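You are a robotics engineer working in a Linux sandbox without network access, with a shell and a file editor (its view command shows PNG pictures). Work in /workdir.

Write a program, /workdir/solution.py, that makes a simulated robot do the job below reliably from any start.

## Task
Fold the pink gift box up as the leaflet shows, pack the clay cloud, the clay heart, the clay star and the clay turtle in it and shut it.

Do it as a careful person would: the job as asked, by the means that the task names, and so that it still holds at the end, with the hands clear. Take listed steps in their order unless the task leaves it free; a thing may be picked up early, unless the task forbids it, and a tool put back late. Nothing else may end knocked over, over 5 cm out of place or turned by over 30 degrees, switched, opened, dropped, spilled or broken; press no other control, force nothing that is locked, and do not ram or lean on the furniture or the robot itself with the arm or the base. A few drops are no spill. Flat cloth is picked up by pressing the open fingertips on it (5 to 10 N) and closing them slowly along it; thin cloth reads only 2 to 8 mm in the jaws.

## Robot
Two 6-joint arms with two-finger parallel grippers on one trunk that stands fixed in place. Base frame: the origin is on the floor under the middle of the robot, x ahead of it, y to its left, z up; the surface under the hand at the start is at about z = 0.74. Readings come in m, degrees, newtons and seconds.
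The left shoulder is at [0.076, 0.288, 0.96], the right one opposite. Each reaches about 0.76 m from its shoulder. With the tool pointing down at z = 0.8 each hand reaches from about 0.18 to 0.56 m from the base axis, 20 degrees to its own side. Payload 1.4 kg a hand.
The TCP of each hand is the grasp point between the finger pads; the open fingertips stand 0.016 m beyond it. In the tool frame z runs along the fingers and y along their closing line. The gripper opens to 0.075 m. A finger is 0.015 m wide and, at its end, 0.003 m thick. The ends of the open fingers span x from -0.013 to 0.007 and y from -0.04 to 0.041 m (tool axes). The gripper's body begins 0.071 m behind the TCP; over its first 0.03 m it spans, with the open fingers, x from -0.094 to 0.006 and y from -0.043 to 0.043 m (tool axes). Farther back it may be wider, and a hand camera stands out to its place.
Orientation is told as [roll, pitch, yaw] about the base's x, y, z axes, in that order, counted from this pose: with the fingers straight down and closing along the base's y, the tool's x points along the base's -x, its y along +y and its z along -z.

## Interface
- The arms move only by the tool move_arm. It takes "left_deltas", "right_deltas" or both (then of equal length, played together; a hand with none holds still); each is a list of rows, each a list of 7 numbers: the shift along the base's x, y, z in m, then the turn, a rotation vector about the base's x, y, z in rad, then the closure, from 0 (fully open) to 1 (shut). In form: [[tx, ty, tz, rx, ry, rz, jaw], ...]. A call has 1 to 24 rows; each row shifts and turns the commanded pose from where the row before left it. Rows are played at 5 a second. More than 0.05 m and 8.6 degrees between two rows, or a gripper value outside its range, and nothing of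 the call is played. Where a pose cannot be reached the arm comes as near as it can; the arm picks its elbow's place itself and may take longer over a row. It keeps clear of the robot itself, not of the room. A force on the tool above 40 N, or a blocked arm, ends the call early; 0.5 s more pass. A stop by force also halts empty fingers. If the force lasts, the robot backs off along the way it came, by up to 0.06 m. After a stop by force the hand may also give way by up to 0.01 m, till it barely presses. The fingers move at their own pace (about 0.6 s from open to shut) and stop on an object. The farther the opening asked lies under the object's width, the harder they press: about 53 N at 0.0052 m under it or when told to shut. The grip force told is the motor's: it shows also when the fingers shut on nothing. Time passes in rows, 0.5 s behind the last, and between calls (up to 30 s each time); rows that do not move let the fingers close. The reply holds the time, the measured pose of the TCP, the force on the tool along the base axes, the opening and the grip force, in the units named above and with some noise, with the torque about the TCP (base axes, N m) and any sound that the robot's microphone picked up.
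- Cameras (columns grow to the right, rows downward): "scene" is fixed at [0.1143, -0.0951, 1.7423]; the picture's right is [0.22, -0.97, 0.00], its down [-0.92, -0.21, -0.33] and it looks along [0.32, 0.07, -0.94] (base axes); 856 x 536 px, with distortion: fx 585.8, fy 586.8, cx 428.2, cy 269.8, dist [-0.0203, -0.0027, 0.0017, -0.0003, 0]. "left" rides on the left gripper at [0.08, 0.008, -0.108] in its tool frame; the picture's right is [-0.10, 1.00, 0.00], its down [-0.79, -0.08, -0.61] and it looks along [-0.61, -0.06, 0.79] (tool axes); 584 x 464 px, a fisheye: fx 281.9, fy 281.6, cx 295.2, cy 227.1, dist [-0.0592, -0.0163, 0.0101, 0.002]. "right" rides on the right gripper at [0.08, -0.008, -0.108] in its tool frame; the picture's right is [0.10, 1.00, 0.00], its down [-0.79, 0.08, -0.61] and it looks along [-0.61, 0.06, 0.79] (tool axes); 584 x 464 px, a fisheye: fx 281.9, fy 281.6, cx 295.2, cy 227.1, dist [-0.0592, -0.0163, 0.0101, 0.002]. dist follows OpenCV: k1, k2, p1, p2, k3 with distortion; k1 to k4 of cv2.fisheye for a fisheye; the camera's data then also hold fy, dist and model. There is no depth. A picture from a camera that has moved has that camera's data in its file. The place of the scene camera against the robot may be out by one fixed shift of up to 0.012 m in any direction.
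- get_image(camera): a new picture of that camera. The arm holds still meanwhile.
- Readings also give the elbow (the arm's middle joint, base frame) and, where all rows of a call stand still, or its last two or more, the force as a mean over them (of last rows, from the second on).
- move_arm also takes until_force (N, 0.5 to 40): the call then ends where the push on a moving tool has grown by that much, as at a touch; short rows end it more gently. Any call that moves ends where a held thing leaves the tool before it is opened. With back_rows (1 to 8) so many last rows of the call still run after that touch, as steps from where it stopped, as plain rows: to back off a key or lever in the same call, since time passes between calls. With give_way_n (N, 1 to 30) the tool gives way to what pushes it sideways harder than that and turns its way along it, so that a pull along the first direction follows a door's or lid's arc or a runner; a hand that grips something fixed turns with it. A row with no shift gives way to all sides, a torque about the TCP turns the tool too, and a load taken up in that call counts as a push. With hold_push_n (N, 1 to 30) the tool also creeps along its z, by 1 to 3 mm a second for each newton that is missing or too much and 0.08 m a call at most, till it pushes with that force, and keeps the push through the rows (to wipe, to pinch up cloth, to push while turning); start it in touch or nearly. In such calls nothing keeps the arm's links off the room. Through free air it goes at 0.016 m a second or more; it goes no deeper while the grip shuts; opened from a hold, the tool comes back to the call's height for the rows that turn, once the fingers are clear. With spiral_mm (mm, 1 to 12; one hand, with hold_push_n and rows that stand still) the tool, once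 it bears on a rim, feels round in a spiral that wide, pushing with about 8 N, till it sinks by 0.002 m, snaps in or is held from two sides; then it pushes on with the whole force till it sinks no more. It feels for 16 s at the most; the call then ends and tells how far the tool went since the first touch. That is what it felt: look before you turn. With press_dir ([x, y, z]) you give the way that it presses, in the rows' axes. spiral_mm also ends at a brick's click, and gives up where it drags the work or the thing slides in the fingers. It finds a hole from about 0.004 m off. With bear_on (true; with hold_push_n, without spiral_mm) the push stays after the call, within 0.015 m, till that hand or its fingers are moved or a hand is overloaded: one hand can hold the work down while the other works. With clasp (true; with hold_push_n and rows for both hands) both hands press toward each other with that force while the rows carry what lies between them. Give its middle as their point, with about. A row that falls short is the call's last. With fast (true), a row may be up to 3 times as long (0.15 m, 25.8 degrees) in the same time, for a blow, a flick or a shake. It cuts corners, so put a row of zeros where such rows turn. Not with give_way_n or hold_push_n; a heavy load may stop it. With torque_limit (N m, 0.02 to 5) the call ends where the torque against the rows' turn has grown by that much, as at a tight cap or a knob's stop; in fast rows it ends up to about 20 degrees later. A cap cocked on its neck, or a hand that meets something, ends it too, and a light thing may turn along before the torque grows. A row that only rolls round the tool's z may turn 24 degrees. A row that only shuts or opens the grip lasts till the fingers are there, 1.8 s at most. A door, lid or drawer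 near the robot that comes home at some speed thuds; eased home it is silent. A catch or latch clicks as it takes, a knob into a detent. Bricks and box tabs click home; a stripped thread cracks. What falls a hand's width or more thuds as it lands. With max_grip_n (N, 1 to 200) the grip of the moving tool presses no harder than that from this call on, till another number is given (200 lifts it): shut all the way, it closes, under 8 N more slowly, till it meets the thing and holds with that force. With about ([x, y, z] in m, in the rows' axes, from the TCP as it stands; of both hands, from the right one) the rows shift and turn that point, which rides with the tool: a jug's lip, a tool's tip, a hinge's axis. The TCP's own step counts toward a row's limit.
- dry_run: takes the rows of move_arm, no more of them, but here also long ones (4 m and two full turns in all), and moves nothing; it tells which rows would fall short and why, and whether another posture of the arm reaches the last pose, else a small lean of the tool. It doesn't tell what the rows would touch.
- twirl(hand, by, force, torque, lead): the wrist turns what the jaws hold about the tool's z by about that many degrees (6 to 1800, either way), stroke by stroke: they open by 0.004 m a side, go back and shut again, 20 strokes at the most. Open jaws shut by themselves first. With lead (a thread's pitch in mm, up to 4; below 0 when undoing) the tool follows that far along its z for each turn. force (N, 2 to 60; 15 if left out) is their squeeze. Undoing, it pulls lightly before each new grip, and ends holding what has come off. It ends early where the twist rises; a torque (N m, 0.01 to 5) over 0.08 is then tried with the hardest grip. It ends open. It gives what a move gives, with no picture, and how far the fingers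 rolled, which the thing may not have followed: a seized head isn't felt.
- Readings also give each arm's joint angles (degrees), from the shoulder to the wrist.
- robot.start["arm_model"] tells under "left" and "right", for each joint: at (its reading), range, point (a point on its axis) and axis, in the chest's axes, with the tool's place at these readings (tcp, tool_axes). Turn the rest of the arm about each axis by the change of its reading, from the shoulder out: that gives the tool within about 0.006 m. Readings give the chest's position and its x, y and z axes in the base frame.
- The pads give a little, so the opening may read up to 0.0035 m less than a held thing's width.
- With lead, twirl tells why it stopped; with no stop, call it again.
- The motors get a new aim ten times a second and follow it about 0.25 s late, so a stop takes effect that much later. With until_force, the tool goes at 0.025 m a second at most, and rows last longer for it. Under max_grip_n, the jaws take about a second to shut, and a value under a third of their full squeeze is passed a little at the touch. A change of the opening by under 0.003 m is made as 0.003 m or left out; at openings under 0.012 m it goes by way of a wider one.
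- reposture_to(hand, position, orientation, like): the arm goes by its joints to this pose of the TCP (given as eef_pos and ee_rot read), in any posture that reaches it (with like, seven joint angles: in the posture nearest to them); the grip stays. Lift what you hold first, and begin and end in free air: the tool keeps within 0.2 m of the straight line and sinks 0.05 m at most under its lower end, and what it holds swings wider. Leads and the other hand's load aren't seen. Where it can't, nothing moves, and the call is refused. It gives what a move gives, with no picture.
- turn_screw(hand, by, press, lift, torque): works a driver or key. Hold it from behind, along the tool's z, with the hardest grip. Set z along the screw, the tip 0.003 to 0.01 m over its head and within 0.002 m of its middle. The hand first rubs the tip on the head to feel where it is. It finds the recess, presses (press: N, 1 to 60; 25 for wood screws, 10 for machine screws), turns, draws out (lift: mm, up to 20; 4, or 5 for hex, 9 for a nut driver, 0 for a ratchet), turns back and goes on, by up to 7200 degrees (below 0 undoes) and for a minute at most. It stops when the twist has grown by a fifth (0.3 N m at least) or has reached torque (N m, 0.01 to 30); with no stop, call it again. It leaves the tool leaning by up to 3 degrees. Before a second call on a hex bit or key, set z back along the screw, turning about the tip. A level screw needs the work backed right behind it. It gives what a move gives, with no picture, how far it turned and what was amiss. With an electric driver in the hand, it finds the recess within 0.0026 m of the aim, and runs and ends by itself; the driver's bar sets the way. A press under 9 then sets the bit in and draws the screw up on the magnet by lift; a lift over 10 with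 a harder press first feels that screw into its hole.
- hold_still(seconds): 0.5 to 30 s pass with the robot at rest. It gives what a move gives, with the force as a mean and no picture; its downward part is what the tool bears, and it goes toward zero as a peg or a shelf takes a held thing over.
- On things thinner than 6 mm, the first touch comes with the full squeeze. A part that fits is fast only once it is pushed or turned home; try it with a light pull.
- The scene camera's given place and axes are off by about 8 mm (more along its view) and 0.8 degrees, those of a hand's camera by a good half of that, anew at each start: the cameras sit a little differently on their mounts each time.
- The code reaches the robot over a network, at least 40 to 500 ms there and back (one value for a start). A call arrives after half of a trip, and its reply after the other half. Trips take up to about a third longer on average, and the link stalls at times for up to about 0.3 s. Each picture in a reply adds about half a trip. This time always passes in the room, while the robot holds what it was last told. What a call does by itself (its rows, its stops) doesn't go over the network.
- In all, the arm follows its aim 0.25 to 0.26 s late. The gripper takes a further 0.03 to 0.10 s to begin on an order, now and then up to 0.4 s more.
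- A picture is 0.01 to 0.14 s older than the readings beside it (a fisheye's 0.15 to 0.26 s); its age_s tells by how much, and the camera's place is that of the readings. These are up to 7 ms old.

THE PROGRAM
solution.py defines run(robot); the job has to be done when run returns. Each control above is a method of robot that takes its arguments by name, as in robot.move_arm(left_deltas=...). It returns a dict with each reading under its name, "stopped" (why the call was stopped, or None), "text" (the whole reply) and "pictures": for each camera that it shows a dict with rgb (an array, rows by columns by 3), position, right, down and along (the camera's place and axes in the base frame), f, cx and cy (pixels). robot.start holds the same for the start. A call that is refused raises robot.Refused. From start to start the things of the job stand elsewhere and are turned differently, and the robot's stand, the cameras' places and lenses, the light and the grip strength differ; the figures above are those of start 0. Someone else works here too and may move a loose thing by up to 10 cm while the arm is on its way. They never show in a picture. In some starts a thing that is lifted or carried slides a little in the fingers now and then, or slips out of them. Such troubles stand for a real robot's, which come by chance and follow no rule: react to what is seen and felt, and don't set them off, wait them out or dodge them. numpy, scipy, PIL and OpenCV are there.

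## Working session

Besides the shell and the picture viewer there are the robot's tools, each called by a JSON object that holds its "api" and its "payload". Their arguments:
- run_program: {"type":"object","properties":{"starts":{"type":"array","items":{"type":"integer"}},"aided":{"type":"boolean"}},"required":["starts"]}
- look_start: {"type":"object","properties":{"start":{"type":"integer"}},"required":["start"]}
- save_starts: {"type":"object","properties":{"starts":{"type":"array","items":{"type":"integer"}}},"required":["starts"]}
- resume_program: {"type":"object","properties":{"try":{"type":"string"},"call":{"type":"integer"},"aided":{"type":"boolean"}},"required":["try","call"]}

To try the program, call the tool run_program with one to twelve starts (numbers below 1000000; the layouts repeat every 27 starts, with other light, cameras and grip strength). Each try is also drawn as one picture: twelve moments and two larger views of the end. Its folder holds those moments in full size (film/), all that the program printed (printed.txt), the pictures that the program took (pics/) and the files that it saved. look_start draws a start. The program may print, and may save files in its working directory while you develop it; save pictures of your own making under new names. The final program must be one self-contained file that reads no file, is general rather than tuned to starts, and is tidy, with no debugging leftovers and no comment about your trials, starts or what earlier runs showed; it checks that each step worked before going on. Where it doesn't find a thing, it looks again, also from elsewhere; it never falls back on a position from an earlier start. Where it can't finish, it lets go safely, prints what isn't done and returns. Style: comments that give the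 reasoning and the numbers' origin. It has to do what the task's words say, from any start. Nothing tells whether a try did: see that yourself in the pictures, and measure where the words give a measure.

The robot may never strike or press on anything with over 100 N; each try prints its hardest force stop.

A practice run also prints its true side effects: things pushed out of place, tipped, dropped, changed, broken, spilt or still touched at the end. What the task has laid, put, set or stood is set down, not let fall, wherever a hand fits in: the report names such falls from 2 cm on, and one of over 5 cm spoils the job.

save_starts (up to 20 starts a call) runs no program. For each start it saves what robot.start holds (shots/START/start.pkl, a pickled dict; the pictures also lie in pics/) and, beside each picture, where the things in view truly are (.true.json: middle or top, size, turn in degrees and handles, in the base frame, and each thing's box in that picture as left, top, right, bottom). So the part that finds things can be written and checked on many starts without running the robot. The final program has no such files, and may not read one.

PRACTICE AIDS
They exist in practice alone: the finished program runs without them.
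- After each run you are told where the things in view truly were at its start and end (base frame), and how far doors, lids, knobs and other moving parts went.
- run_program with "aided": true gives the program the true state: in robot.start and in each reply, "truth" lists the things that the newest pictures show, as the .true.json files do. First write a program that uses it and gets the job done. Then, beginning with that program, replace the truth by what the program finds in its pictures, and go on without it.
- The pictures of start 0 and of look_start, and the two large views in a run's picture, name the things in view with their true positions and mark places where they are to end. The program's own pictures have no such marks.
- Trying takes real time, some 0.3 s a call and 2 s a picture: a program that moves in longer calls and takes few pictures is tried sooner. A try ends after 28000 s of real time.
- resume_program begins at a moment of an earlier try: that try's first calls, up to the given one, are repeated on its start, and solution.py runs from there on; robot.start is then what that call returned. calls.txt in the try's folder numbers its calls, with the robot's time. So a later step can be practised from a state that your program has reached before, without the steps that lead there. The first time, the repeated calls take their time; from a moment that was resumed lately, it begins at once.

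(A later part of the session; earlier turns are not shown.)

{"api": "run_program", "payload": {"starts": [218,219,220,221,224,230,231,233,236,237,239,240]}}

```text
start 218: the program ran to its end; ended at 1688 s after 719 calls; force stops 1, the hardest at 40 N; side effects: none; picture: runs/082_start218/film.png
truly, at the start (base frame, m): pink gift box middle [0.339, -0.055, 0.741], turned -101.0 degrees; clay cloud middle [0.514, 0.209, 0.749], turned 104.0 degrees; pink gift box inside top [0.341, -0.055, 0.743], turned -101.0 degrees; clay heart middle [0.359, 0.214, 0.749], turned -60.0 degrees; clay star middle [0.741, -0.218, 0.749], turned 155.0 degrees; clay turtle middle [0.514, -0.263, 0.749], turned -30.0 degrees; pink gift box left front ear middle [0.254, 0.066, 0.741], turned to -0.0 degrees (shut 90.0, open 0.0); pink gift box left side middle [0.359, 0.046, 0.741], turned to -0.0 degrees (shut 90.0, open 0.0); pink gift box front wall middle [0.234, -0.034, 0.741], turned to -0.0 degrees (shut 90.0, open 0.0); pink gift box right side middle [0.32, -0.155, 0.741], turned to -0.0 degrees (shut 90.0, open 0.0); pink gift box wall top middle [0.206, -0.028, 0.741], turned to -0.0 degrees (shut 90.0, open 0.0); pink gift box left back ear middle [0.464, 0.025, 0.741], turned to 0.0 degrees (shut 90.0, open 0.0); pink gift box right front ear middle [0.214, -0.134, 0.741], turned to -0.0 degrees (shut 90.0, open 0.0); pink gift box inner wall middle [0.178, -0.023, 0.741], turned to 0.0 degrees (shut 90.0, open 0.0); pink gift box right back ear middle [0.425, -0.175, 0.741], turned to 0.0 degrees (shut 90.0, open 0.0); pink gift box back wall middle [0.445, -0.075, 0.741], turned to -0.0 degrees (shut 90.0, open 0.0)
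truly, at the end (base frame, m): pink gift box wall top middle [0.38, -0.144, 0.793], turned to 85.6 degrees (shut 90.0, open 0.0); pink gift box front wall middle [0.379, -0.147, 0.767], turned to 89.5 degrees (shut 90.0, open 0.0); pink gift box inner wall middle [0.381, -0.14, 0.768], turned to 93.6 degrees (shut 90.0, open 0.0); pink gift box lid flap middle [0.382, -0.136, 0.769], turned to 86.4 degrees (shut 90.0, open 0.0); pink gift box left side middle [0.324, -0.05, 0.767], turned to 90.2 degrees (shut 90.0, open 0.0); pink gift box left lid wing middle [0.33, -0.047, 0.771], turned to 92.2 degrees (shut 90.0, open 0.0); pink gift box lid middle [0.4, -0.061, 0.791], turned to 93.4 degrees (shut 90.0, open 0.0); pink gift box right side middle [0.472, -0.085, 0.767], turned to 90.3 degrees (shut 90.0, open 0.0); pink gift box left back ear middle [0.369, 0.02, 0.767], turned to 89.5 degrees (shut 90.0, open 0.0); pink gift box back wall middle [0.417, 0.013, 0.767], turned to 87.6 degrees (shut 90.0, open 0.0)
truly, parts that move: pink gift box left front ear turns from 90 (shut) to 0 (open) degrees: -0 at the start, -14 to 141.9 on the way, 89.6 at the end; pink gift box left side turns from 90 (shut) to 0 (open) degrees: -0 at the start, -0 to 141.4 on the way, 90.2 at the end; pink gift box front wall turns from 90 (shut) to 0 (open) degrees: -0 at the start, -1.8 to 91.9 on the way, 89.5 at the end; pink gift box right side turns from 90 (shut) to 0 (open) degrees: -0 at the start, -0.7 to 147.7 on the way, 90.3 at the end; pink gift box wall top turns from 90 (shut) to 0 (open) degrees: -0 at the start, -0 to 97.4 on the way, 85.6 at the end; pink gift box left back ear turns from 90 (shut) to 0 (open) degrees: 0 at the start, -14 to 151 on the way, 89.5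 at the end; pink gift box right front ear turns from 90 (shut) to 0 (open) degrees: -0 at the start, -26.6 to 141.4 on the way, 89.6 at the end; pink gift box inner wall turns from 90 (shut) to 0 (open) degrees: 0 at the start, -0.5 to 111.5 on the way, 93.6 at the end
The box is folded, packed and shut.

start 219: the program ran to its end; ended at 1484 s after 629 calls; force stops 0; side effects: none; picture: runs/082_start219/film.png
truly, at the start (base frame, m): pink gift box middle [0.416, -0.057, 0.741], turned 170.0 degrees; clay cloud middle [0.644, 0.155, 0.749], turned 78.0 degrees; pink gift box inside top [0.416, -0.059, 0.743], turned 170.0 degrees; clay heart middle [0.587, -0.27, 0.749], turned -73.0 degrees; clay star middle [0.262, -0.202, 0.749], turned -92.0 degrees; clay turtle middle [0.22, -0.063, 0.749], turned 86.0 degrees; pink gift box lid middle [0.381, -0.264, 0.741], turned to 0.0 degrees (shut 90.0, open 0.0); pink gift box right lid wing middle [0.29, -0.251, 0.741], turned to 0.0 degrees (shut 90.0, open 0.0); pink gift box lid flap middle [0.364, -0.359, 0.741], turned to 0.0 degrees (shut 90.0, open 0.0); pink gift box back wall middle [0.398, -0.163, 0.741], turned to -0.0 degrees (shut 90.0, open 0.0); pink gift box left lid wing middle [0.47, -0.283, 0.741], turned to 0.0 degrees (shut 90.0, open 0.0); pink gift box right front ear middle [0.334, 0.066, 0.741], turned to -0.0 degrees (shut 90.0, open 0.0); pink gift box right back ear middle [0.298, -0.145, 0.741], turned to 0.0 degrees (shut 90.0, open 0.0); pink gift box right side middle [0.316, -0.04, 0.741], turned to -0.0 degrees (shut 90.0, open 0.0); pink gift box left back ear middle [0.499, -0.18, 0.741], turned to 0.0 degrees (shut 90.0, open 0.0); pink gift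 box front wall middle [0.435, 0.048, 0.741], turned to -0.0 degrees (shut 90.0, open 0.0)
truly, at the end (base frame, m): pink gift box middle [0.36, -0.094, 0.741], turned -38.0 degrees; clay cloud middle [0.641, 0.161, 0.749], turned 60.0 degrees; pink gift box inside top [0.361, -0.093, 0.743], turned -38.0 degrees; clay heart middle [0.337, 0.196, 0.749], turned 153.0 degrees; clay star middle [0.234, -0.347, 0.749], turned 89.0 degrees; clay turtle middle [0.26, 0.182, 0.749], turned 85.0 degrees; pink gift box inner wall middle [0.26, -0.225, 0.743], turned to 0.1 degrees (shut 90.0, open 0.0); pink gift box wall top middle [0.277, -0.202, 0.742], turned to 0.9 degrees (shut 90.0, open 0.0); pink gift box right front ear middle [0.35, -0.189, 0.77], turned to 83.4 degrees (shut 90.0, open 0.0); pink gift box front wall middle [0.295, -0.179, 0.742], turned to 0.4 degrees (shut 90.0, open 0.0); pink gift box left front ear middle [0.271, -0.129, 0.769], turned to 82.2 degrees (shut 90.0, open 0.0); pink gift box right side middle [0.423, -0.142, 0.767], turned to 84.4 degrees (shut 90.0, open 0.0); pink gift box left lid wing middle [0.417, 0.13, 0.746], turned to 1.1 degrees (shut 90.0, open 0.0); pink gift box left side middle [0.298, -0.046, 0.767], turned to 84.9 degrees (shut 90.0, open 0.0); pink gift box left back ear middle [0.344, 0.044, 0.765], turned to -41.2 degrees (shut 90.0, open 0.0); pink gift box right back ear middle [0.449, -0.062, 0.77], turned to 88.0 degrees (shut 90.0, open 0.0)
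truly, parts that move: pink gift box lid turns from 90 (shut) to 0 (open) degrees: 0 at the start, -2.5 to 0 on the way, -0.6 at the end; pink gift box right lid wing turns from 90 (shut) to 0 (open) degrees: 0 at the start, 0 to 1.5 on the way, 1 at the end; pink gift box lid flap turns from 90 (shut) to 0 (open) degrees: 0 at the start, 0 to 0.7 on the way, 0.7 at the end; pink gift box back wall turns from 90 (shut) to 0 (open) degrees: -0 at the start, -0 to 20.9 on the way, 2.3 at the end; pink gift box left lid wing turns from 90 (shut) to 0 (open) degrees: 0 at the start, -0.1 to 1.3 on the way, 1.1 at the end; pink gift box right front ear turns from 90 (shut) to 0 (open) degrees: -0 at the start, -25.6 to 141.6 on the way, 83.4 at the end; pink gift box right back ear turns from 90 (shut) to 0 (open) degrees: 0 at the start, -25.9 to 149 on the way, 88 at the end; pink gift box right side turns from 90 (shut) to 0 (open) degrees: -0 at the start, -0 to 147.4 on the way, 84.4 at the end
Trouble in raising the right side: the card does not look as it should
Trouble in folding 1 ears: the left hand has no hold of the card
Trouble in folding 1 ears: the left hand has no hold of the card
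Trouble in folding 1 ears: the left hand has no hold of the card
Trouble in folding 1 ears: the left hand has no hold of the card
Trouble in folding 1 ears: the left hand has no hold of the card
Trouble in folding 1 ears: the left hand has no hold of the card
Trouble in folding 1 ears: the left hand has no hold of the card
Not done: folding 1 ears, and what follows it.

start 220: the program ran to its end; ended at 1535 s after 656 calls; force stops 0; side effects: none; picture: runs/082_start220/film.png
truly, at the start (base frame, m): pink gift box middle [0.302, 0.079, 0.741], turned -102.0 degrees; clay cloud middle [0.352, 0.308, 0.749], turned -136.0 degrees; pink gift box inside top [0.303, 0.079, 0.743], turned -102.0 degrees; clay heart middle [0.331, 0.42, 0.749], turned -89.0 degrees; clay star middle [0.572, -0.137, 0.749], turned 153.0 degrees; clay turtle middle [0.294, -0.099, 0.749], turned -35.0 degrees; pink gift box right side middle [0.281, -0.021, 0.741], turned to -0.0 degrees (shut 90.0, open 0.0); pink gift box right front ear middle [0.176, 0.001, 0.741], turned to -0.0 degrees (shut 90.0, open 0.0); pink gift box right back ear middle [0.386, -0.042, 0.741], turned to 0.0 degrees (shut 90.0, open 0.0); pink gift box front wall middle [0.197, 0.101, 0.741], turned to -0.0 degrees (shut 90.0, open 0.0); pink gift box wall top middle [0.168, 0.107, 0.741], turned to -0.0 degrees (shut 90.0, open 0.0); pink gift box back wall middle [0.407, 0.058, 0.741], turned to -0.0 degrees (shut 90.0, open 0.0); pink gift box inner wall middle [0.14, 0.112, 0.741], turned to -0.0 degrees (shut 90.0, open 0.0); pink gift box left front ear middle [0.217, 0.201, 0.741], turned to -0.0 degrees (shut 90.0, open 0.0); pink gift box left side middle [0.322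, 0.179, 0.741], turned to -0.0 degrees (shut 90.0, open 0.0); pink gift box right lid wing middle [0.492, -0.053, 0.741], turned to 0.0 degrees (shut 90.0, open 0.0)
truly, at the end (base frame, m): pink gift box inside top [0.344, -0.037, 0.743], turned -3.0 degrees; pink gift box wall top middle [0.339, -0.117, 0.793], turned to 86.0 degrees (shut 90.0, open 0.0); pink gift box front wall middle [0.339, -0.12, 0.767], turned to 89.5 degrees (shut 90.0, open 0.0); pink gift box inner wall middle [0.34, -0.113, 0.768], turned to 93.1 degrees (shut 90.0, open 0.0); pink gift box left back ear middle [0.3, 0.042, 0.767], turned to 89.6 degrees (shut 90.0, open 0.0); pink gift box back wall middle [0.348, 0.043, 0.767], turned to 89.6 degrees (shut 90.0, open 0.0); pink gift box left side middle [0.267, -0.034, 0.767], turned to 89.5 degrees (shut 90.0, open 0.0); pink gift box left lid wing middle [0.273, -0.032, 0.769], turned to 92.2 degrees (shut 90.0, open 0.0); pink gift box lid middle [0.344, -0.033, 0.789], turned to 92.9 degrees (shut 90.0, open 0.0); box leaflet middle [0.595, 0.403, 0.873], turned -106.0 degrees; pink gift box right side middle [0.42, -0.043, 0.767], turned to 89.7 degrees (shut 90.0, open 0.0)
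truly, parts that move: pink gift box right side turns from 90 (shut) to 0 (open) degrees: -0 at the start, -0.1 to 147.7 on the way, 89.7 at the end; pink gift box right front ear turns from 90 (shut) to 0 (open) degrees: -0 at the start, -26.6 to 141.2 on the way, 89.6 at the end; pink gift box right back ear turns from 90 (shut) to 0 (open) degrees: 0 at the start, -26.9 to 143.7 on the way, 89.6 at the end; pink gift box front wall turns from 90 (shut) to 0 (open) degrees: -0 at the start, -3.9 to 92.3 on the way, 89.5 at the end; pink gift box wall top turns from 90 (shut) to 0 (open) degrees: -0 at the start, -0 to 97.3 on the way, 86 at the end; pink gift box back wall turns from 90 (shut) to 0 (open) degrees: -0 at the start, -1.2 to 90.5 on the way, 89.6 at the end; pink gift box inner wall turns from 90 (shut) to 0 (open) degrees: -0 at the start, -0 to 110.5 on the way, 93.1 at the end; pink gift box left front ear turns from 90 (shut) to 0 (open) degrees: -0 at the start, -23.5 to 141.8 on the way, 89.6 at the end
The box is folded, packed and shut.

start 221: the program ran to its end; ended at 1505 s after 674 calls; force stops 0; side effects: none; picture: runs/082_start221/film.png
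truly, at the start (base frame, m): pink gift box middle [0.371, 0.045, 0.741], turned -103.0 degrees; clay cloud middle [0.484, 0.327, 0.749], turned 79.0 degrees; pink gift box inside top [0.373, 0.045, 0.743], turned -103.0 degrees; clay heart middle [0.391, 0.23, 0.749], turned -160.0 degrees; clay star middle [0.471, -0.208, 0.749], turned 44.0 degrees; clay turtle middle [0.549, -0.179, 0.749], turned 47.0 degrees; pink gift box left front ear middle [0.29, 0.169, 0.741], turned to -0.0 degrees (shut 90.0, open 0.0); pink gift box front wall middle [0.266, 0.07, 0.741], turned to -0.0 degrees (shut 90.0, open 0.0); pink gift box wall top middle [0.238, 0.077, 0.741], turned to -0.0 degrees (shut 90.0, open 0.0); pink gift box left side middle [0.394, 0.145, 0.741], turned to -0.0 degrees (shut 90.0, open 0.0); pink gift box inner wall middle [0.211, 0.083, 0.741], turned to 0.0 degrees (shut 90.0, open 0.0); pink gift box right front ear middle [0.243, -0.029, 0.741], turned to -0.0 degrees (shut 90.0, open 0.0); pink gift box left back ear middle [0.498, 0.12, 0.741], turned to 0.0 degrees (shut 90.0, open 0.0); pink gift box right side middle [0.347, -0.054, 0.741], turned to -0.0 degrees (shut 90.0, open 0.0); pink gift box back wall middle [0.475, 0.02, 0.741], turned to -0.0 degrees (shut 90.0, open 0.0); pink gift box right back ear middle [0.451, -0.079, 0.741], turned to 0.0 degrees (shut 90.0, open 0.0)
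truly, at the end (base frame, m): pink gift box wall top middle [0.39, -0.082, 0.793], turned to 89.3 degrees (shut 90.0, open 0.0); pink gift box left back ear middle [0.346, 0.076, 0.767], turned to 89.6 degrees (shut 90.0, open 0.0); pink gift box front wall middle [0.39, -0.085, 0.767], turned to 89.4 degrees (shut 90.0, open 0.0); pink gift box inner wall middle [0.39, -0.078, 0.767], turned to 89.9 degrees (shut 90.0, open 0.0); pink gift box back wall middle [0.394, 0.078, 0.767], turned to 89.3 degrees (shut 90.0, open 0.0); pink gift box left side middle [0.315, -0.002, 0.767], turned to 89.5 degrees (shut 90.0, open 0.0); pink gift box left lid wing middle [0.321, 0.001, 0.769], turned to 92.0 degrees (shut 90.0, open 0.0); pink gift box lid middle [0.392, 0.002, 0.789], turned to 93.2 degrees (shut 90.0, open 0.0); pink gift box right side middle [0.468, -0.005, 0.767], turned to 90.2 degrees (shut 90.0, open 0.0)
truly, parts that move: pink gift box left front ear turns from 90 (shut) to 0 (open) degrees: -0 at the start, -29.5 to 141.7 on the way, 89.6 at the end; pink gift box front wall turns from 90 (shut) to 0 (open) degrees: -0 at the start, -3.5 to 91 on the way, 89.4 at the end; pink gift box wall top turns from 90 (shut) to 0 (open) degrees: -0 at the start, -0.4 to 97.7 on the way, 89.3 at the end; pink gift box left side turns from 90 (shut) to 0 (open) degrees: -0 at the start, -0.1 to 149 on the way, 89.5 at the end; pink gift box inner wall turns from 90 (shut) to 0 (open) degrees: 0 at the start, -0.2 to 111.5 on the way, 89.9 at the end; pink gift box right front ear turns from 90 (shut) to 0 (open) degrees: -0 at the start, -29.7 to 142.5 on the way, 89.6 at the end; pink gift box left back ear turns from 90 (shut) to 0 (open) degrees: 0 at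 the start, -30 to 151.4 on the way, 89.6 at the end; pink gift box right side turns from 90 (shut) to 0 (open) degrees: -0 at the start, -0 to 149.1 on the way, 90.2 at the end
The box is folded, packed and shut.

start 224: the program ran to its end; ended at 1758 s after 898 calls; force stops 1, the hardest at 40 N; side effects: none; picture: runs/082_start224/film.png
truly, at the start (base frame, m): pink gift box middle [0.397, 0.055, 0.741], turned -116.0 degrees; clay cloud middle [0.445, 0.261, 0.749], turned -111.0 degrees; pink gift box inside top [0.399, 0.054, 0.743], turned -116.0 degrees; clay heart middle [0.334, 0.28, 0.749], turned -35.0 degrees; clay star middle [0.606, -0.211, 0.749], turned 177.0 degrees; clay turtle middle [0.757, -0.126, 0.749], turned 41.0 degrees; pink gift box left front ear middle [0.344, 0.193, 0.741], turned to -0.0 degrees (shut 90.0, open 0.0); pink gift box left side middle [0.441, 0.147, 0.741], turned to -0.0 degrees (shut 90.0, open 0.0); pink gift box front wall middle [0.3, 0.101, 0.741], turned to -0.0 degrees (shut 90.0, open 0.0); pink gift box wall top middle [0.274, 0.113, 0.741], turned to -0.0 degrees (shut 90.0, open 0.0); pink gift box inner wall middle [0.248, 0.126, 0.741], turned to 0.0 degrees (shut 90.0, open 0.0); pink gift box left back ear middle [0.537, 0.101, 0.741], turned to 0.0 degrees (shut 90.0, open 0.0); pink gift box right front ear middle [0.256, 0.009, 0.741], turned to -0.0 degrees (shut 90.0, open 0.0); pink gift box back wall middle [0.494, 0.008, 0.741], turned to -0.0 degrees (shut 90.0, open 0.0); pink gift box right side middle [0.353, -0.037, 0.741], turned to -0.0 degrees (shut 90.0, open 0.0); pink gift box left lid wing middle [0.628, 0.046, 0.741], turned to 0.0 degrees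 (shut 90.0, open 0.0)
truly, at the end (base frame, m): pink gift box middle [0.415, -0.09, 0.741], turned -152.0 degrees; clay cloud middle [0.264, 0.416, 0.749], turned -75.0 degrees; pink gift box inside top [0.416, -0.091, 0.743], turned -152.0 degrees; clay heart middle [0.334, 0.28, 0.749], turned -35.0 degrees; clay star middle [0.342, 0.409, 0.749], turned -149.0 degrees; clay turtle middle [0.288, 0.354, 0.749], turned 31.0 degrees; pink gift box right back ear middle [0.407, -0.186, 0.771], turned to 83.6 degrees (shut 90.0, open 0.0); pink gift box right lid wing middle [0.432, -0.32, 0.749], turned to 1.0 degrees (shut 90.0, open 0.0); pink gift box right side middle [0.344, -0.127, 0.767], turned to 82.4 degrees (shut 90.0, open 0.0); pink gift box back wall middle [0.465, -0.185, 0.743], turned to 3.5 degrees (shut 90.0, open 0.0); pink gift box lid middle [0.512, -0.275, 0.748], turned to -0.8 degrees (shut 90.0, open 0.0); pink gift box right front ear middle [0.331, -0.041, 0.771], turned to 82.9 degrees (shut 90.0, open 0.0); pink gift box left back ear middle [0.495, -0.137, 0.768], turned to 88.7 degrees (shut 90.0, open 0.0); pink gift box inner wall middle [0.373, -0.01, 0.797], turned to 74.5 degrees (shut 90.0, open 0.0); pink gift box lid flap middle [0.557, -0.361, 0.753], turned to 0.1 degrees (shut 90.0, open 0.0); pink gift box wall top middle [0.362, 0.01, 0.785], turned to 33.6 degrees (shut 90.0, open 0.0)
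truly, parts that move: pink gift box left front ear turns from 90 (shut) to 0 (open) degrees: -0 at the start, -28 to 141.1 on the way, 85.8 at the end; pink gift box left side turns from 90 (shut) to 0 (open) degrees: -0 at the start, -0.3 to 148.5 on the way, 87.9 at the end; pink gift box front wall turns from 90 (shut) to 0 (open) degrees: -0 at the start, -5.7 to 92.1 on the way, 52.1 at the end; pink gift box wall top turns from 90 (shut) to 0 (open) degrees: -0 at the start, -9.2 to 60.5 on the way, 33.6 at the end; pink gift box inner wall turns from 90 (shut) to 0 (open) degrees: 0 at the start, 0 to 125.5 on the way, 74.5 at the end; pink gift box left back ear turns from 90 (shut) to 0 (open) degrees: 0 at the start, -28.4 to 151.2 on the way, 88.7 at the end; pink gift box right front ear turns from 90 (shut) to 0 (open) degrees: -0 at the start, -11.8 to 140.7 on the way, 82.9 at the end; pink gift box back wall turns from 90 (shut) to 0 (open) degrees: -0 at the start, -1.1 to 23.4 on the way, 3.5 at the end
Trouble in rolling the front over: the tabs have not clicked
Trouble in rolling the front over: the tabs have not clicked
Trouble in rolling the front over: the inner wall is not down
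Trouble in rolling the front over: the tabs have not clicked
Trouble in rolling the front over: the inner wall is not down
Trouble in rolling the front over: the tabs have not clicked
Trouble in rolling the front over: the inner wall is not down
Not done: rolling the front over, and what follows it.

start 230: the program ran to its end; ended at 1484 s after 700 calls; force stops 0; side effects: none; picture: runs/082_start230/film.png
truly, at the start (base frame, m): pink gift box middle [0.396, -0.045, 0.741], turned -121.0 degrees; clay cloud middle [0.522, 0.106, 0.749], turned 26.0 degrees; pink gift box inside top [0.398, -0.046, 0.743], turned -121.0 degrees; clay heart middle [0.409, 0.23, 0.749], turned 1.0 degrees; clay star middle [0.632, -0.314, 0.749], turned 129.0 degrees; clay turtle middle [0.765, -0.162, 0.749], turned -39.0 degrees; pink gift box inner wall middle [0.256, 0.04, 0.741], turned to 0.0 degrees (shut 90.0, open 0.0); pink gift box wall top middle [0.28, 0.026, 0.741], turned to -0.0 degrees (shut 90.0, open 0.0); pink gift box left front ear middle [0.357, 0.098, 0.741], turned to -0.0 degrees (shut 90.0, open 0.0); pink gift box front wall middle [0.305, 0.011, 0.741], turned to -0.0 degrees (shut 90.0, open 0.0); pink gift box right front ear middle [0.252, -0.076, 0.741], turned to -0.0 degrees (shut 90.0, open 0.0); pink gift box left side middle [0.449, 0.042, 0.741], turned to -0.0 degrees (shut 90.0, open 0.0); pink gift box right side middle [0.344, -0.132, 0.741], turned to -0.0 degrees (shut 90.0, open 0.0); pink gift box left back ear middle [0.541, -0.013, 0.741], turned to 0.0 degrees (shut 90.0, open 0.0); pink gift box back wall middle [0.488, -0.101, 0.741], turned to -0.0 degrees (shut 90.0, open 0.0); pink gift box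 right back ear middle [0.435, -0.187, 0.741], turned to 0.0 degrees (shut 90.0, open 0.0)
truly, at the end (base frame, m): pink gift box wall top middle [0.439, -0.123, 0.793], turned to 80.9 degrees (shut 90.0, open 0.0); pink gift box front wall middle [0.439, -0.126, 0.767], turned to 89.5 degrees (shut 90.0, open 0.0); pink gift box inner wall middle [0.439, -0.119, 0.768], turned to 98.2 degrees (shut 90.0, open 0.0); pink gift box lid flap middle [0.44, -0.115, 0.771], turned to 87.1 degrees (shut 90.0, open 0.0); pink gift box left back ear middle [0.407, 0.038, 0.767], turned to 89.4 degrees (shut 90.0, open 0.0); pink gift box left side middle [0.37, -0.037, 0.767], turned to 89.8 degrees (shut 90.0, open 0.0); pink gift box left lid wing middle [0.376, -0.034, 0.773], turned to 92.2 degrees (shut 90.0, open 0.0); pink gift box back wall middle [0.455, 0.037, 0.767], turned to 87.5 degrees (shut 90.0, open 0.0); pink gift box lid middle [0.447, -0.038, 0.792], turned to 92.6 degrees (shut 90.0, open 0.0); pink gift box right side middle [0.523, -0.052, 0.767], turned to 89.6 degrees (shut 90.0, open 0.0); box leaflet middle [0.707, 0.248, 0.873], turned -102.0 degrees
truly, parts that move: pink gift box inner wall turns from 90 (shut) to 0 (open) degrees: 0 at the start, 0 to 111.2 on the way, 98.2 at the end; pink gift box wall top turns from 90 (shut) to 0 (open) degrees: -0 at the start, -0 to 97.5 on the way, 80.9 at the end; pink gift box left front ear turns from 90 (shut) to 0 (open) degrees: -0 at the start, -25.6 to 143.3 on the way, 89.6 at the end; pink gift box front wall turns from 90 (shut) to 0 (open) degrees: -0 at the start, -3.5 to 90.9 on the way, 89.5 at the end; pink gift box right front ear turns from 90 (shut) to 0 (open) degrees: -0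 at the start, -20.2 to 141.3 on the way, 89.6 at the end; pink gift box left side turns from 90 (shut) to 0 (open) degrees: -0 at the start, -0.2 to 147.4 on the way, 89.8 at the end; pink gift box right side turns from 90 (shut) to 0 (open) degrees: -0 at the start, -0 to 145.4 on the way, 89.6 at the end; pink gift box left back ear turns from 90 (shut) to 0 (open) degrees: 0 at the start, -25.9 to 150.9 on the way, 89.4 at the end
The box is folded, packed and shut.

start 231: the program ran to its end; ended at 1410 s after 669 calls; force stops 0; side effects: none; picture: runs/082_start231/film.png
truly, at the start (base frame, m): pink gift box middle [0.391, -0.077, 0.741], turned -80.0 degrees; clay cloud middle [0.441, 0.287, 0.749], turned 59.0 degrees; pink gift box inside top [0.393, -0.077, 0.743], turned -80.0 degrees; clay heart middle [0.538, 0.203, 0.749], turned -160.0 degrees; clay star middle [0.724, -0.168, 0.749], turned -41.0 degrees; clay turtle middle [0.531, -0.236, 0.749], turned -69.0 degrees; pink gift box right side middle [0.409, -0.177, 0.741], turned to -0.0 degrees (shut 90.0, open 0.0); pink gift box right front ear middle [0.304, -0.196, 0.741], turned to -0.0 degrees (shut 90.0, open 0.0); pink gift box front wall middle [0.286, -0.096, 0.741], turned to -0.0 degrees (shut 90.0, open 0.0); pink gift box wall top middle [0.257, -0.101, 0.741], turned to -0.0 degrees (shut 90.0, open 0.0); pink gift box inner wall middle [0.229, -0.106, 0.741], turned to 0.0 degrees (shut 90.0, open 0.0); pink gift box right back ear middle [0.514, -0.158, 0.741], turned to 0.0 degrees (shut 90.0, open 0.0); pink gift box back wall middle [0.497, -0.058, 0.741], turned to -0.0 degrees (shut 90.0, open 0.0); pink gift box left side middle [0.373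, 0.024, 0.741], turned to -0.0 degrees (shut 90.0, open 0.0); pink gift box left front ear middle [0.268, 0.005, 0.741], turned to -0.0 degrees (shut 90.0, open 0.0); pink gift box left back ear middle [0.478, 0.042, 0.741], turned to 0.0 degrees (shut 90.0, open 0.0)
truly, at the end (base frame, m): pink gift box wall top middle [0.372, -0.098, 0.793], turned to 87.6 degrees (shut 90.0, open 0.0); pink gift box front wall middle [0.372, -0.101, 0.767], turned to 89.4 degrees (shut 90.0, open 0.0); pink gift box inner wall middle [0.372, -0.094, 0.768], turned to 91.6 degrees (shut 90.0, open 0.0); pink gift box lid flap middle [0.372, -0.089, 0.772], turned to 87.2 degrees (shut 90.0, open 0.0); pink gift box left back ear middle [0.317, 0.057, 0.767], turned to 89.5 degrees (shut 90.0, open 0.0); pink gift box back wall middle [0.365, 0.063, 0.767], turned to 87.5 degrees (shut 90.0, open 0.0); pink gift box left side middle [0.292, -0.023, 0.767], turned to 90.4 degrees (shut 90.0, open 0.0); pink gift box left lid wing middle [0.297, -0.019, 0.773], turned to 92.3 degrees (shut 90.0, open 0.0); pink gift box lid middle [0.368, -0.012, 0.793], turned to 92.4 degrees (shut 90.0, open 0.0); pink gift box right lid wing middle [0.44, -0.012, 0.773], turned to 91.6 degrees (shut 90.0, open 0.0); pink gift box right side middle [0.445, -0.016, 0.767], turned to 89.5 degrees (shut 90.0, open 0.0)
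truly, parts that move: pink gift box right side turns from 90 (shut) to 0 (open) degrees: -0 at the start, -0 to 148.3 on the way, 89.5 at the end; pink gift box right front ear turns from 90 (shut) to 0 (open) degrees: -0 at the start, -27.8 to 141.5 on the way, 89.6 at the end; pink gift box front wall turns from 90 (shut) to 0 (open) degrees: -0 at the start, -3.1 to 91.3 on the way, 89.4 at the end; pink gift box wall top turns from 90 (shut) to 0 (open) degrees: -0 at the start, -0 to 97.1 on the way, 87.6 at the end; pink gift box inner wall turns from 90 (shut) to 0 (open) degrees: 0 at the start, 0 to 110.9 on the way, 91.6 at the end; pink gift box right back ear turns from 90 (shut) to 0 (open) degrees: 0 at the start, -27.8 to 150 on the way, 89.4 at the end; pink gift box back wall turns from 90 (shut) to 0 (open) degrees: -0 at the start, -0 to 90.5 on the way, 87.5 at the end; pink gift box left side turns from 90 (shut) to 0 (open) degrees: -0 at the start, -0 to 145.9 on the way, 90.4 at the end
The box is folded, packed and shut.

start 233: the program ran to its end; ended at 1670 s after 788 calls; force stops 0; side effects: none; picture: runs/082_start233/film.png
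truly, at the start (base frame, m): pink gift box middle [0.313, -0.11, 0.741], turned -106.0 degrees; clay cloud middle [0.481, 0.097, 0.749], turned -7.0 degrees; pink gift box inside top [0.315, -0.11, 0.743], turned -106.0 degrees; clay heart middle [0.399, 0.048, 0.749], turned -7.0 degrees; clay star middle [0.595, -0.299, 0.749], turned 74.0 degrees; clay turtle middle [0.248, -0.301, 0.749], turned -80.0 degrees; pink gift box left front ear middle [0.238, 0.018, 0.741], turned to -0.0 degrees (shut 90.0, open 0.0); pink gift box right side middle [0.285, -0.208, 0.741], turned to -0.0 degrees (shut 90.0, open 0.0); pink gift box left side middle [0.341, -0.012, 0.741], turned to -0.0 degrees (shut 90.0, open 0.0); pink gift box right back ear middle [0.388, -0.237, 0.741], turned to 0.0 degrees (shut 90.0, open 0.0); pink gift box right front ear middle [0.182, -0.178, 0.741], turned to -0.0 degrees (shut 90.0, open 0.0); pink gift box front wall middle [0.21, -0.08, 0.741], turned to -0.0 degrees (shut 90.0, open 0.0); pink gift box wall top middle [0.182, -0.072, 0.741], turned to -0.0 degrees (shut 90.0, open 0.0); pink gift box inner wall middle [0.155, -0.064, 0.741], turned to 0.0 degrees (shut 90.0, open 0.0); pink gift box back wall middle [0.416, -0.139, 0.741], turned to -0.0 degrees (shut 90.0, open 0.0); pink gift box left back ear middle [0.444, -0.041, 0.741], turned to 0.0 degrees (shut 90.0, open 0.0)
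truly, at the end (base frame, m): pink gift box wall top middle [0.421, -0.093, 0.793], turned to 87.1 degrees (shut 90.0, open 0.0); pink gift box front wall middle [0.421, -0.096, 0.767], turned to 89.4 degrees (shut 90.0, open 0.0); pink gift box left back ear middle [0.391, 0.068, 0.767], turned to 89.5 degrees (shut 90.0, open 0.0); pink gift box inner wall middle [0.422, -0.089, 0.768], turned to 92.0 degrees (shut 90.0, open 0.0); pink gift box lid flap middle [0.422, -0.085, 0.768], turned to 86.1 degrees (shut 90.0, open 0.0); pink gift box back wall middle [0.439, 0.067, 0.767], turned to 87.6 degrees (shut 90.0, open 0.0); pink gift box left side middle [0.354, -0.007, 0.767], turned to 90.4 degrees (shut 90.0, open 0.0); pink gift box left lid wing middle [0.36, -0.003, 0.771], turned to 92.6 degrees (shut 90.0, open 0.0); pink gift box lid middle [0.431, -0.008, 0.791], turned to 93.6 degrees (shut 90.0, open 0.0); pink gift box right side middle [0.506, -0.023, 0.767], turned to 89.6 degrees (shut 90.0, open 0.0)
truly, parts that move: pink gift box left front ear turns from 90 (shut) to 0 (open) degrees: -0 at the start, -61.5 to 141.9 on the way, 89.6 at the end; pink gift box right side turns from 90 (shut) to 0 (open) degrees: -0 at the start, -0.2 to 147.4 on the way, 89.6 at the end; pink gift box left side turns from 90 (shut) to 0 (open) degrees: -0 at the start, -0 to 155.6 on the way, 90.4 at the end; pink gift box right back ear turns from 90 (shut) to 0 (open) degrees: 0 at the start, -25.8 to 149.9 on the way, 89.4 at the end; pink gift box right front ear turns from 90 (shut) to 0 (open) degrees: -0 at the start, -25.5 to 142 on the way, 89.6 at the end; pink gift box front wall turns from 90 (shut) to 0 (open) degrees: -0 at the start, -2.6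 to 90.7 on the way, 89.4 at the end; pink gift box wall top turns from 90 (shut) to 0 (open) degrees: -0 at the start, -0 to 97.5 on the way, 87.1 at the end; pink gift box inner wall turns from 90 (shut) to 0 (open) degrees: 0 at the start, 0 to 111.3 on the way, 92 at the end
Trouble in folding 2 ears: the left hand has no hold of the card
Trouble in packing the turtle: stopped in row 8 (left hand): the held thing left the tool; the commanded pose is now the measured one
The box is folded, packed and shut.

start 236: the program ran to its end; ended at 1487 s after 712 calls; force stops 1, the hardest at 40 N; side effects: none; picture: runs/082_start236/film.png
truly, at the start (base frame, m): pink gift box middle [0.406, -0.016, 0.741], turned -108.0 degrees; clay cloud middle [0.451, 0.248, 0.749], turned -105.0 degrees; pink gift box inside top [0.407, -0.017, 0.743], turned -108.0 degrees; clay heart middle [0.33, 0.183, 0.749], turned 16.0 degrees; clay star middle [0.488, -0.203, 0.749], turned -5.0 degrees; clay turtle middle [0.764, -0.178, 0.749], turned -144.0 degrees; pink gift box left front ear middle [0.334, 0.114, 0.741], turned to -0.0 degrees (shut 90.0, open 0.0); pink gift box wall top middle [0.276, 0.025, 0.741], turned to -0.0 degrees (shut 90.0, open 0.0); pink gift box front wall middle [0.304, 0.016, 0.741], turned to -0.0 degrees (shut 90.0, open 0.0); pink gift box inner wall middle [0.249, 0.034, 0.741], turned to 0.0 degrees (shut 90.0, open 0.0); pink gift box left side middle [0.437, 0.081, 0.741], turned to -0.0 degrees (shut 90.0, open 0.0); pink gift box right front ear middle [0.272, -0.081, 0.741], turned to -0.0 degrees (shut 90.0, open 0.0); pink gift box left back ear middle [0.539, 0.048, 0.741], turned to 0.0 degrees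 (shut 90.0, open 0.0); pink gift box right side middle [0.375, -0.114, 0.741], turned to -0.0 degrees (shut 90.0, open 0.0); pink gift box back wall middle [0.508, -0.049, 0.741], turned to -0.0 degrees (shut 90.0, open 0.0); pink gift box right back ear middle [0.476, -0.146, 0.741], turned to 0.0 degrees (shut 90.0, open 0.0)
truly, at the end (base frame, m): pink gift box left back ear middle [0.403, 0.153, 0.767], turned to 89.4 degrees (shut 90.0, open 0.0); pink gift box back wall middle [0.451, 0.156, 0.767], turned to 87.6 degrees (shut 90.0, open 0.0); pink gift box left lid wing middle [0.377, 0.08, 0.772], turned to 92.6 degrees (shut 90.0, open 0.0); pink gift box left side middle [0.371, 0.076, 0.767], turned to 89.6 degrees (shut 90.0, open 0.0); pink gift box lid middle [0.448, 0.08, 0.791], turned to 93.2 degrees (shut 90.0, open 0.0); pink gift box wall top middle [0.444, -0.005, 0.793], turned to 88.2 degrees (shut 90.0, open 0.0); pink gift box front wall middle [0.444, -0.009, 0.767], turned to 89.4 degrees (shut 90.0, open 0.0); pink gift box right side middle [0.524, 0.07, 0.767], turned to 89.9 degrees (shut 90.0, open 0.0); pink gift box lid flap middle [0.445, 0.003, 0.769], turned to 86.5 degrees (shut 90.0, open 0.0); pink gift box inner wall middle [0.445, -0.002, 0.768], turned to 91.0 degrees (shut 90.0, open 0.0)
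truly, parts that move: pink gift box left front ear turns from 90 (shut) to 0 (open) degrees: -0 at the start, -27.8 to 141.4 on the way, 89.6 at the end; pink gift box wall top turns from 90 (shut) to 0 (open) degrees: -0 at the start, -0 to 97.4 on the way, 88.2 at the end; pink gift box front wall turns from 90 (shut) to 0 (open) degrees: -0 at the start, -4.5 to 91.6 on the way, 89.4 at the end; pink gift box inner wall turns from 90 (shut) to 0 (open) degrees: 0 at the start, 0 to 108.1 on the way, 91 at the end; pink gift box left side turns from 90 (shut) to 0 (open) degrees: -0 at the start, -0.3 to 148.4 on the way, 89.6 at the end; pink gift box right front ear turns from 90 (shut) to 0 (open) degrees: -0 at the start, -13.5 to 140.7 on the way, 89.6 at the end; pink gift box left back ear turns from 90 (shut) to 0 (open) degrees: 0 at the start, -27.8 to 150.8 on the way, 89.4 at the end; pink gift box right side turns from 90 (shut) to 0 (open) degrees: -0 at the start, -0 to 141.1 on the way, 89.9 at the end
Trouble in putting the heart aside: the heart is not where it was seen
The box is folded, packed and shut.

start 237: the program ran to its end; ended at 1496 s after 709 calls; force stops 0; side effects: none; picture: runs/082_start237/film.png
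truly, at the start (base frame, m): pink gift box middle [0.367, -0.116, 0.741], turned -82.0 degrees; clay cloud middle [0.311, 0.134, 0.749], turned 121.0 degrees; pink gift box inside top [0.369, -0.116, 0.743], turned -82.0 degrees; clay heart middle [0.462, 0.165, 0.749], turned -142.0 degrees; clay star middle [0.402, -0.269, 0.749], turned -61.0 degrees; clay turtle middle [0.553, -0.316, 0.749], turned 120.0 degrees; pink gift box left front ear middle [0.247, -0.029, 0.741], turned to -0.0 degrees (shut 90.0, open 0.0); pink gift box left side middle [0.353, -0.015, 0.741], turned to -0.0 degrees (shut 90.0, open 0.0); pink gift box front wall middle [0.261, -0.13, 0.741], turned to -0.0 degrees (shut 90.0, open 0.0); pink gift box wall top middle [0.232, -0.134, 0.741], turned to -0.0 degrees (shut 90.0, open 0.0); pink gift box inner wall middle [0.204, -0.138, 0.741], turned to 0.0 degrees (shut 90.0, open 0.0); pink gift box right front ear middle [0.274, -0.231, 0.741], turned to -0.0 degrees (shut 90.0, open 0.0); pink gift box right side middle [0.381, -0.217, 0.741], turned to -0.0 degrees (shut 90.0, open 0.0); pink gift box left back ear middle [0.459, 0.0, 0.741], turned to 0.0 degrees (shut 90.0, open 0.0); pink gift box right back ear middle [0.487, -0.202, 0.741], turned to 0.0 degrees (shut 90.0, open 0.0); pink gift box back wall middle [0.473, -0.101, 0.741], turned to -0.0 degrees (shut 90.0, open 0.0)
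truly, at the end (base frame, m): pink gift box back wall middle [0.381, -0.243, 0.767], turned to 87.6 degrees (shut 90.0, open 0.0); pink gift box lid middle [0.411, -0.174, 0.791], turned to 93.4 degrees (shut 90.0, open 0.0); pink gift box right lid wing middle [0.346, -0.144, 0.771], turned to 93.1 degrees (shut 90.0, open 0.0); pink gift box right side middle [0.343, -0.138, 0.767], turned to 90.8 degrees (shut 90.0, open 0.0); pink gift box left side middle [0.484, -0.197, 0.767], turned to 90.2 degrees (shut 90.0, open 0.0); pink gift box wall top middle [0.443, -0.095, 0.793], turned to 90.0 degrees (shut 90.0, open 0.0); pink gift box lid flap middle [0.44, -0.102, 0.769], turned to 86.3 degrees (shut 90.0, open 0.0); pink gift box inner wall middle [0.442, -0.098, 0.767], turned to 89.2 degrees (shut 90.0, open 0.0); pink gift box front wall middle [0.445, -0.092, 0.767], turned to 89.4 degrees (shut 90.0, open 0.0); box leaflet middle [0.641, 0.277, 0.873], turned -97.0 degrees
truly, parts that move: pink gift box left front ear turns from 90 (shut) to 0 (open) degrees: -0 at the start, -29.6 to 142.9 on the way, 89.6 at the end; pink gift box left side turns from 90 (shut) to 0 (open) degrees: -0 at the start, -0 to 149 on the way, 90.2 at the end; pink gift box front wall turns from 90 (shut) to 0 (open) degrees: -0 at the start, -1.3 to 91.8 on the way, 89.4 at the end; pink gift box wall top turns from 90 (shut) to 0 (open) degrees: -0 at the start, -0 to 97.3 on the way, 90 at the end; pink gift box inner wall turns from 90 (shut) to 0 (open) degrees: 0 at the start, 0 to 107.9 on the way, 89.2 at the end; pink gift box right front ear turns from 90 (shut) to 0 (open) degrees: -0 at the start, -16.1 to 142 on the way, 89.6 at the end; pink gift box right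 side turns from 90 (shut) to 0 (open) degrees: -0 at the start, -0.2 to 143.7 on the way, 90.8 at the end; pink gift box left back ear turns from 90 (shut) to 0 (open) degrees: 0 at the start, -30.1 to 150 on the way, 89.5 at the end
The box is folded, packed and shut.

start 239: the program ran to its end; ended at 1561 s after 685 calls; force stops 0; side effects: clay star was let fall 5 cm into its place; picture: runs/082_start239/film.png
truly, at the start (base frame, m): pink gift box middle [0.342, -0.066, 0.741], turned -100.0 degrees; clay cloud middle [0.328, 0.141, 0.749], turned -33.0 degrees; pink gift box inside top [0.344, -0.066, 0.743], turned -100.0 degrees; clay heart middle [0.494, 0.191, 0.749], turned -65.0 degrees; clay star middle [0.444, -0.276, 0.749], turned 81.0 degrees; clay turtle middle [0.697, -0.238, 0.749], turned -87.0 degrees; pink gift box right back ear middle [0.429, -0.185, 0.741], turned to 0.0 degrees (shut 90.0, open 0.0); pink gift box right side middle [0.324, -0.167, 0.741], turned to -0.0 degrees (shut 90.0, open 0.0); pink gift box left front ear middle [0.255, 0.053, 0.741], turned to -0.0 degrees (shut 90.0, open 0.0); pink gift box left side middle [0.36, 0.035, 0.741], turned to -0.0 degrees (shut 90.0, open 0.0); pink gift box right lid wing middle [0.535, -0.194, 0.741], turned to 0.0 degrees (shut 90.0, open 0.0); pink gift box back wall middle [0.448, -0.085, 0.741], turned to -0.0 degrees (shut 90.0, open 0.0); pink gift box right front ear middle [0.218, -0.147, 0.741], turned to -0.0 degrees (shut 90.0, open 0.0); pink gift box left back ear middle [0.465, 0.015, 0.741], turned to 0.0 degrees (shut 90.0, open 0.0); pink gift box front wall middle [0.237, -0.047, 0.741], turned to -0.0 degrees (shut 90.0,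 open 0.0); pink gift box wall top middle [0.208, -0.042, 0.741], turned to -0.0 degrees (shut 90.0, open 0.0)
truly, at the end (base frame, m): pink gift box inside top [0.453, -0.027, 0.743], turned -5.0 degrees; pink gift box wall top middle [0.446, -0.107, 0.793], turned to 88.5 degrees (shut 90.0, open 0.0); pink gift box front wall middle [0.446, -0.11, 0.767], turned to 89.4 degrees (shut 90.0, open 0.0); pink gift box inner wall middle [0.446, -0.103, 0.767], turned to 90.7 degrees (shut 90.0, open 0.0); pink gift box left back ear middle [0.412, 0.054, 0.767], turned to 89.5 degrees (shut 90.0, open 0.0); pink gift box left side middle [0.377, -0.022, 0.767], turned to 90.2 degrees (shut 90.0, open 0.0); pink gift box left lid wing middle [0.382, -0.018, 0.769], turned to 92.7 degrees (shut 90.0, open 0.0); pink gift box back wall middle [0.46, 0.054, 0.767], turned to 87.7 degrees (shut 90.0, open 0.0); pink gift box lid middle [0.453, -0.021, 0.789], turned to 94.8 degrees (shut 90.0, open 0.0); box leaflet middle [0.673, 0.317, 0.873], turned -84.0 degrees; pink gift box right side middle [0.529, -0.035, 0.767], turned to 89.8 degrees (shut 90.0, open 0.0)
truly, parts that move: pink gift box right back ear turns from 90 (shut) to 0 (open) degrees: 0 at the start, -27.7 to 151.7 on the way, 89.5 at the end; pink gift box right side turns from 90 (shut) to 0 (open) degrees: -0 at the start, -0 to 148 on the way, 89.8 at the end; pink gift box left front ear turns from 90 (shut) to 0 (open) degrees: -0 at the start, -28.9 to 141.8 on the way, 89.6 at the end; pink gift box left side turns from 90 (shut) to 0 (open) degrees: -0 at the start, -0.2 to 148.8 on the way, 90.2 at the end; pink gift box right lid wing turns from 90 (shut) to 0 (open) degrees: 0 at the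 start, 0 to 156.3 on the way, 92.2 at the end; pink gift box back wall turns from 90 (shut) to 0 (open) degrees: -0 at the start, -1.5 to 90.5 on the way, 87.7 at the end; pink gift box right front ear turns from 90 (shut) to 0 (open) degrees: -0 at the start, -27.3 to 140.4 on the way, 89.6 at the end; pink gift box left back ear turns from 90 (shut) to 0 (open) degrees: 0 at the start, -29.4 to 152.2 on the way, 89.5 at the end
Trouble in packing the star: the star is not in the left hand
The box is folded, packed and shut.

start 240: the program ran to its end; ended at 1682 s after 698 calls; force stops 0; side effects: none; picture: runs/082_start240/film.png
truly, at the start (base frame, m): pink gift box middle [0.448, -0.052, 0.741], turned -128.0 degrees; clay cloud middle [0.507, 0.192, 0.749], turned 179.0 degrees; pink gift box inside top [0.449, -0.053, 0.743], turned -128.0 degrees; clay heart middle [0.35, 0.168, 0.749], turned -179.0 degrees; clay star middle [0.32, -0.261, 0.749], turned -156.0 degrees; clay turtle middle [0.631, -0.358, 0.749], turned -152.0 degrees; pink gift box inner wall middle [0.318, 0.05, 0.741], turned to 0.0 degrees (shut 90.0, open 0.0); pink gift box right side middle [0.385, -0.132, 0.741], turned to -0.0 degrees (shut 90.0, open 0.0); pink gift box wall top middle [0.341, 0.032, 0.741], turned to -0.0 degrees (shut 90.0, open 0.0); pink gift box right back ear middle [0.469, -0.198, 0.741], turned to 0.0 degrees (shut 90.0, open 0.0); pink gift box front wall middle [0.364, 0.014, 0.741], turned to -0.0 degrees (shut 90.0, open 0.0); pink gift box right front ear middle [0.301, -0.066, 0.741], turned to -0.0 degrees (shut 90.0, open 0.0); pink gift box left front ear middle [0.426, 0.095, 0.741], turned to -0.0 degrees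 (shut 90.0, open 0.0); pink gift box back wall middle [0.532, -0.118, 0.741], turned to -0.0 degrees (shut 90.0, open 0.0); pink gift box right lid wing middle [0.559, -0.255, 0.741], turned to 0.0 degrees (shut 90.0, open 0.0); pink gift box lid middle [0.613, -0.181, 0.741], turned to 0.0 degrees (shut 90.0, open 0.0)
truly, at the end (base frame, m): pink gift box wall top middle [0.397, -0.09, 0.793], turned to 87.5 degrees (shut 90.0, open 0.0); pink gift box left back ear middle [0.365, 0.071, 0.767], turned to 89.6 degrees (shut 90.0, open 0.0); pink gift box front wall middle [0.397, -0.093, 0.767], turned to 89.4 degrees (shut 90.0, open 0.0); pink gift box inner wall middle [0.397, -0.086, 0.768], turned to 91.7 degrees (shut 90.0, open 0.0); pink gift box back wall middle [0.413, 0.07, 0.767], turned to 89.1 degrees (shut 90.0, open 0.0); pink gift box left side middle [0.329, -0.004, 0.767], turned to 90.0 degrees (shut 90.0, open 0.0); pink gift box left lid wing middle [0.334, -0.001, 0.769], turned to 92.4 degrees (shut 90.0, open 0.0); pink gift box lid middle [0.406, -0.006, 0.789], turned to 93.4 degrees (shut 90.0, open 0.0); pink gift box right side middle [0.481, -0.019, 0.767], turned to 89.6 degrees (shut 90.0, open 0.0)
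truly, parts that move: pink gift box inner wall turns from 90 (shut) to 0 (open) degrees: 0 at the start, 0 to 111.9 on the way, 91.7 at the end; pink gift box right side turns from 90 (shut) to 0 (open) degrees: -0 at the start, -0 to 146 on the way, 89.6 at the end; pink gift box wall top turns from 90 (shut) to 0 (open) degrees: -0 at the start, -0 to 97 on the way, 87.5 at the end; pink gift box right back ear turns from 90 (shut) to 0 (open) degrees: 0 at the start, -22.1 to 151.6 on the way, 89.5 at the end; pink gift box front wall turns from 90 (shut) to 0 (open) degrees: -0 at the start, -4.7 to 91.7 on the way, 89.4 at the end; pink gift box right front ear turns from 90 (shut) to 0 (open) degrees: -0 at the start, -21.8 to 141.1 on the way, 89.6 at the end; pink gift box left front ear turns from 90 (shut) to 0 (open) degrees: -0 at the start, -28.1 to 141.4 on the way, 89.6 at the end; pink gift box back wall turns from 90 (shut) to 0 (open) degrees: -0 at the start, -0.8 to 90.5 on the way, 89.1 at the end
The box is folded, packed and shut.
```

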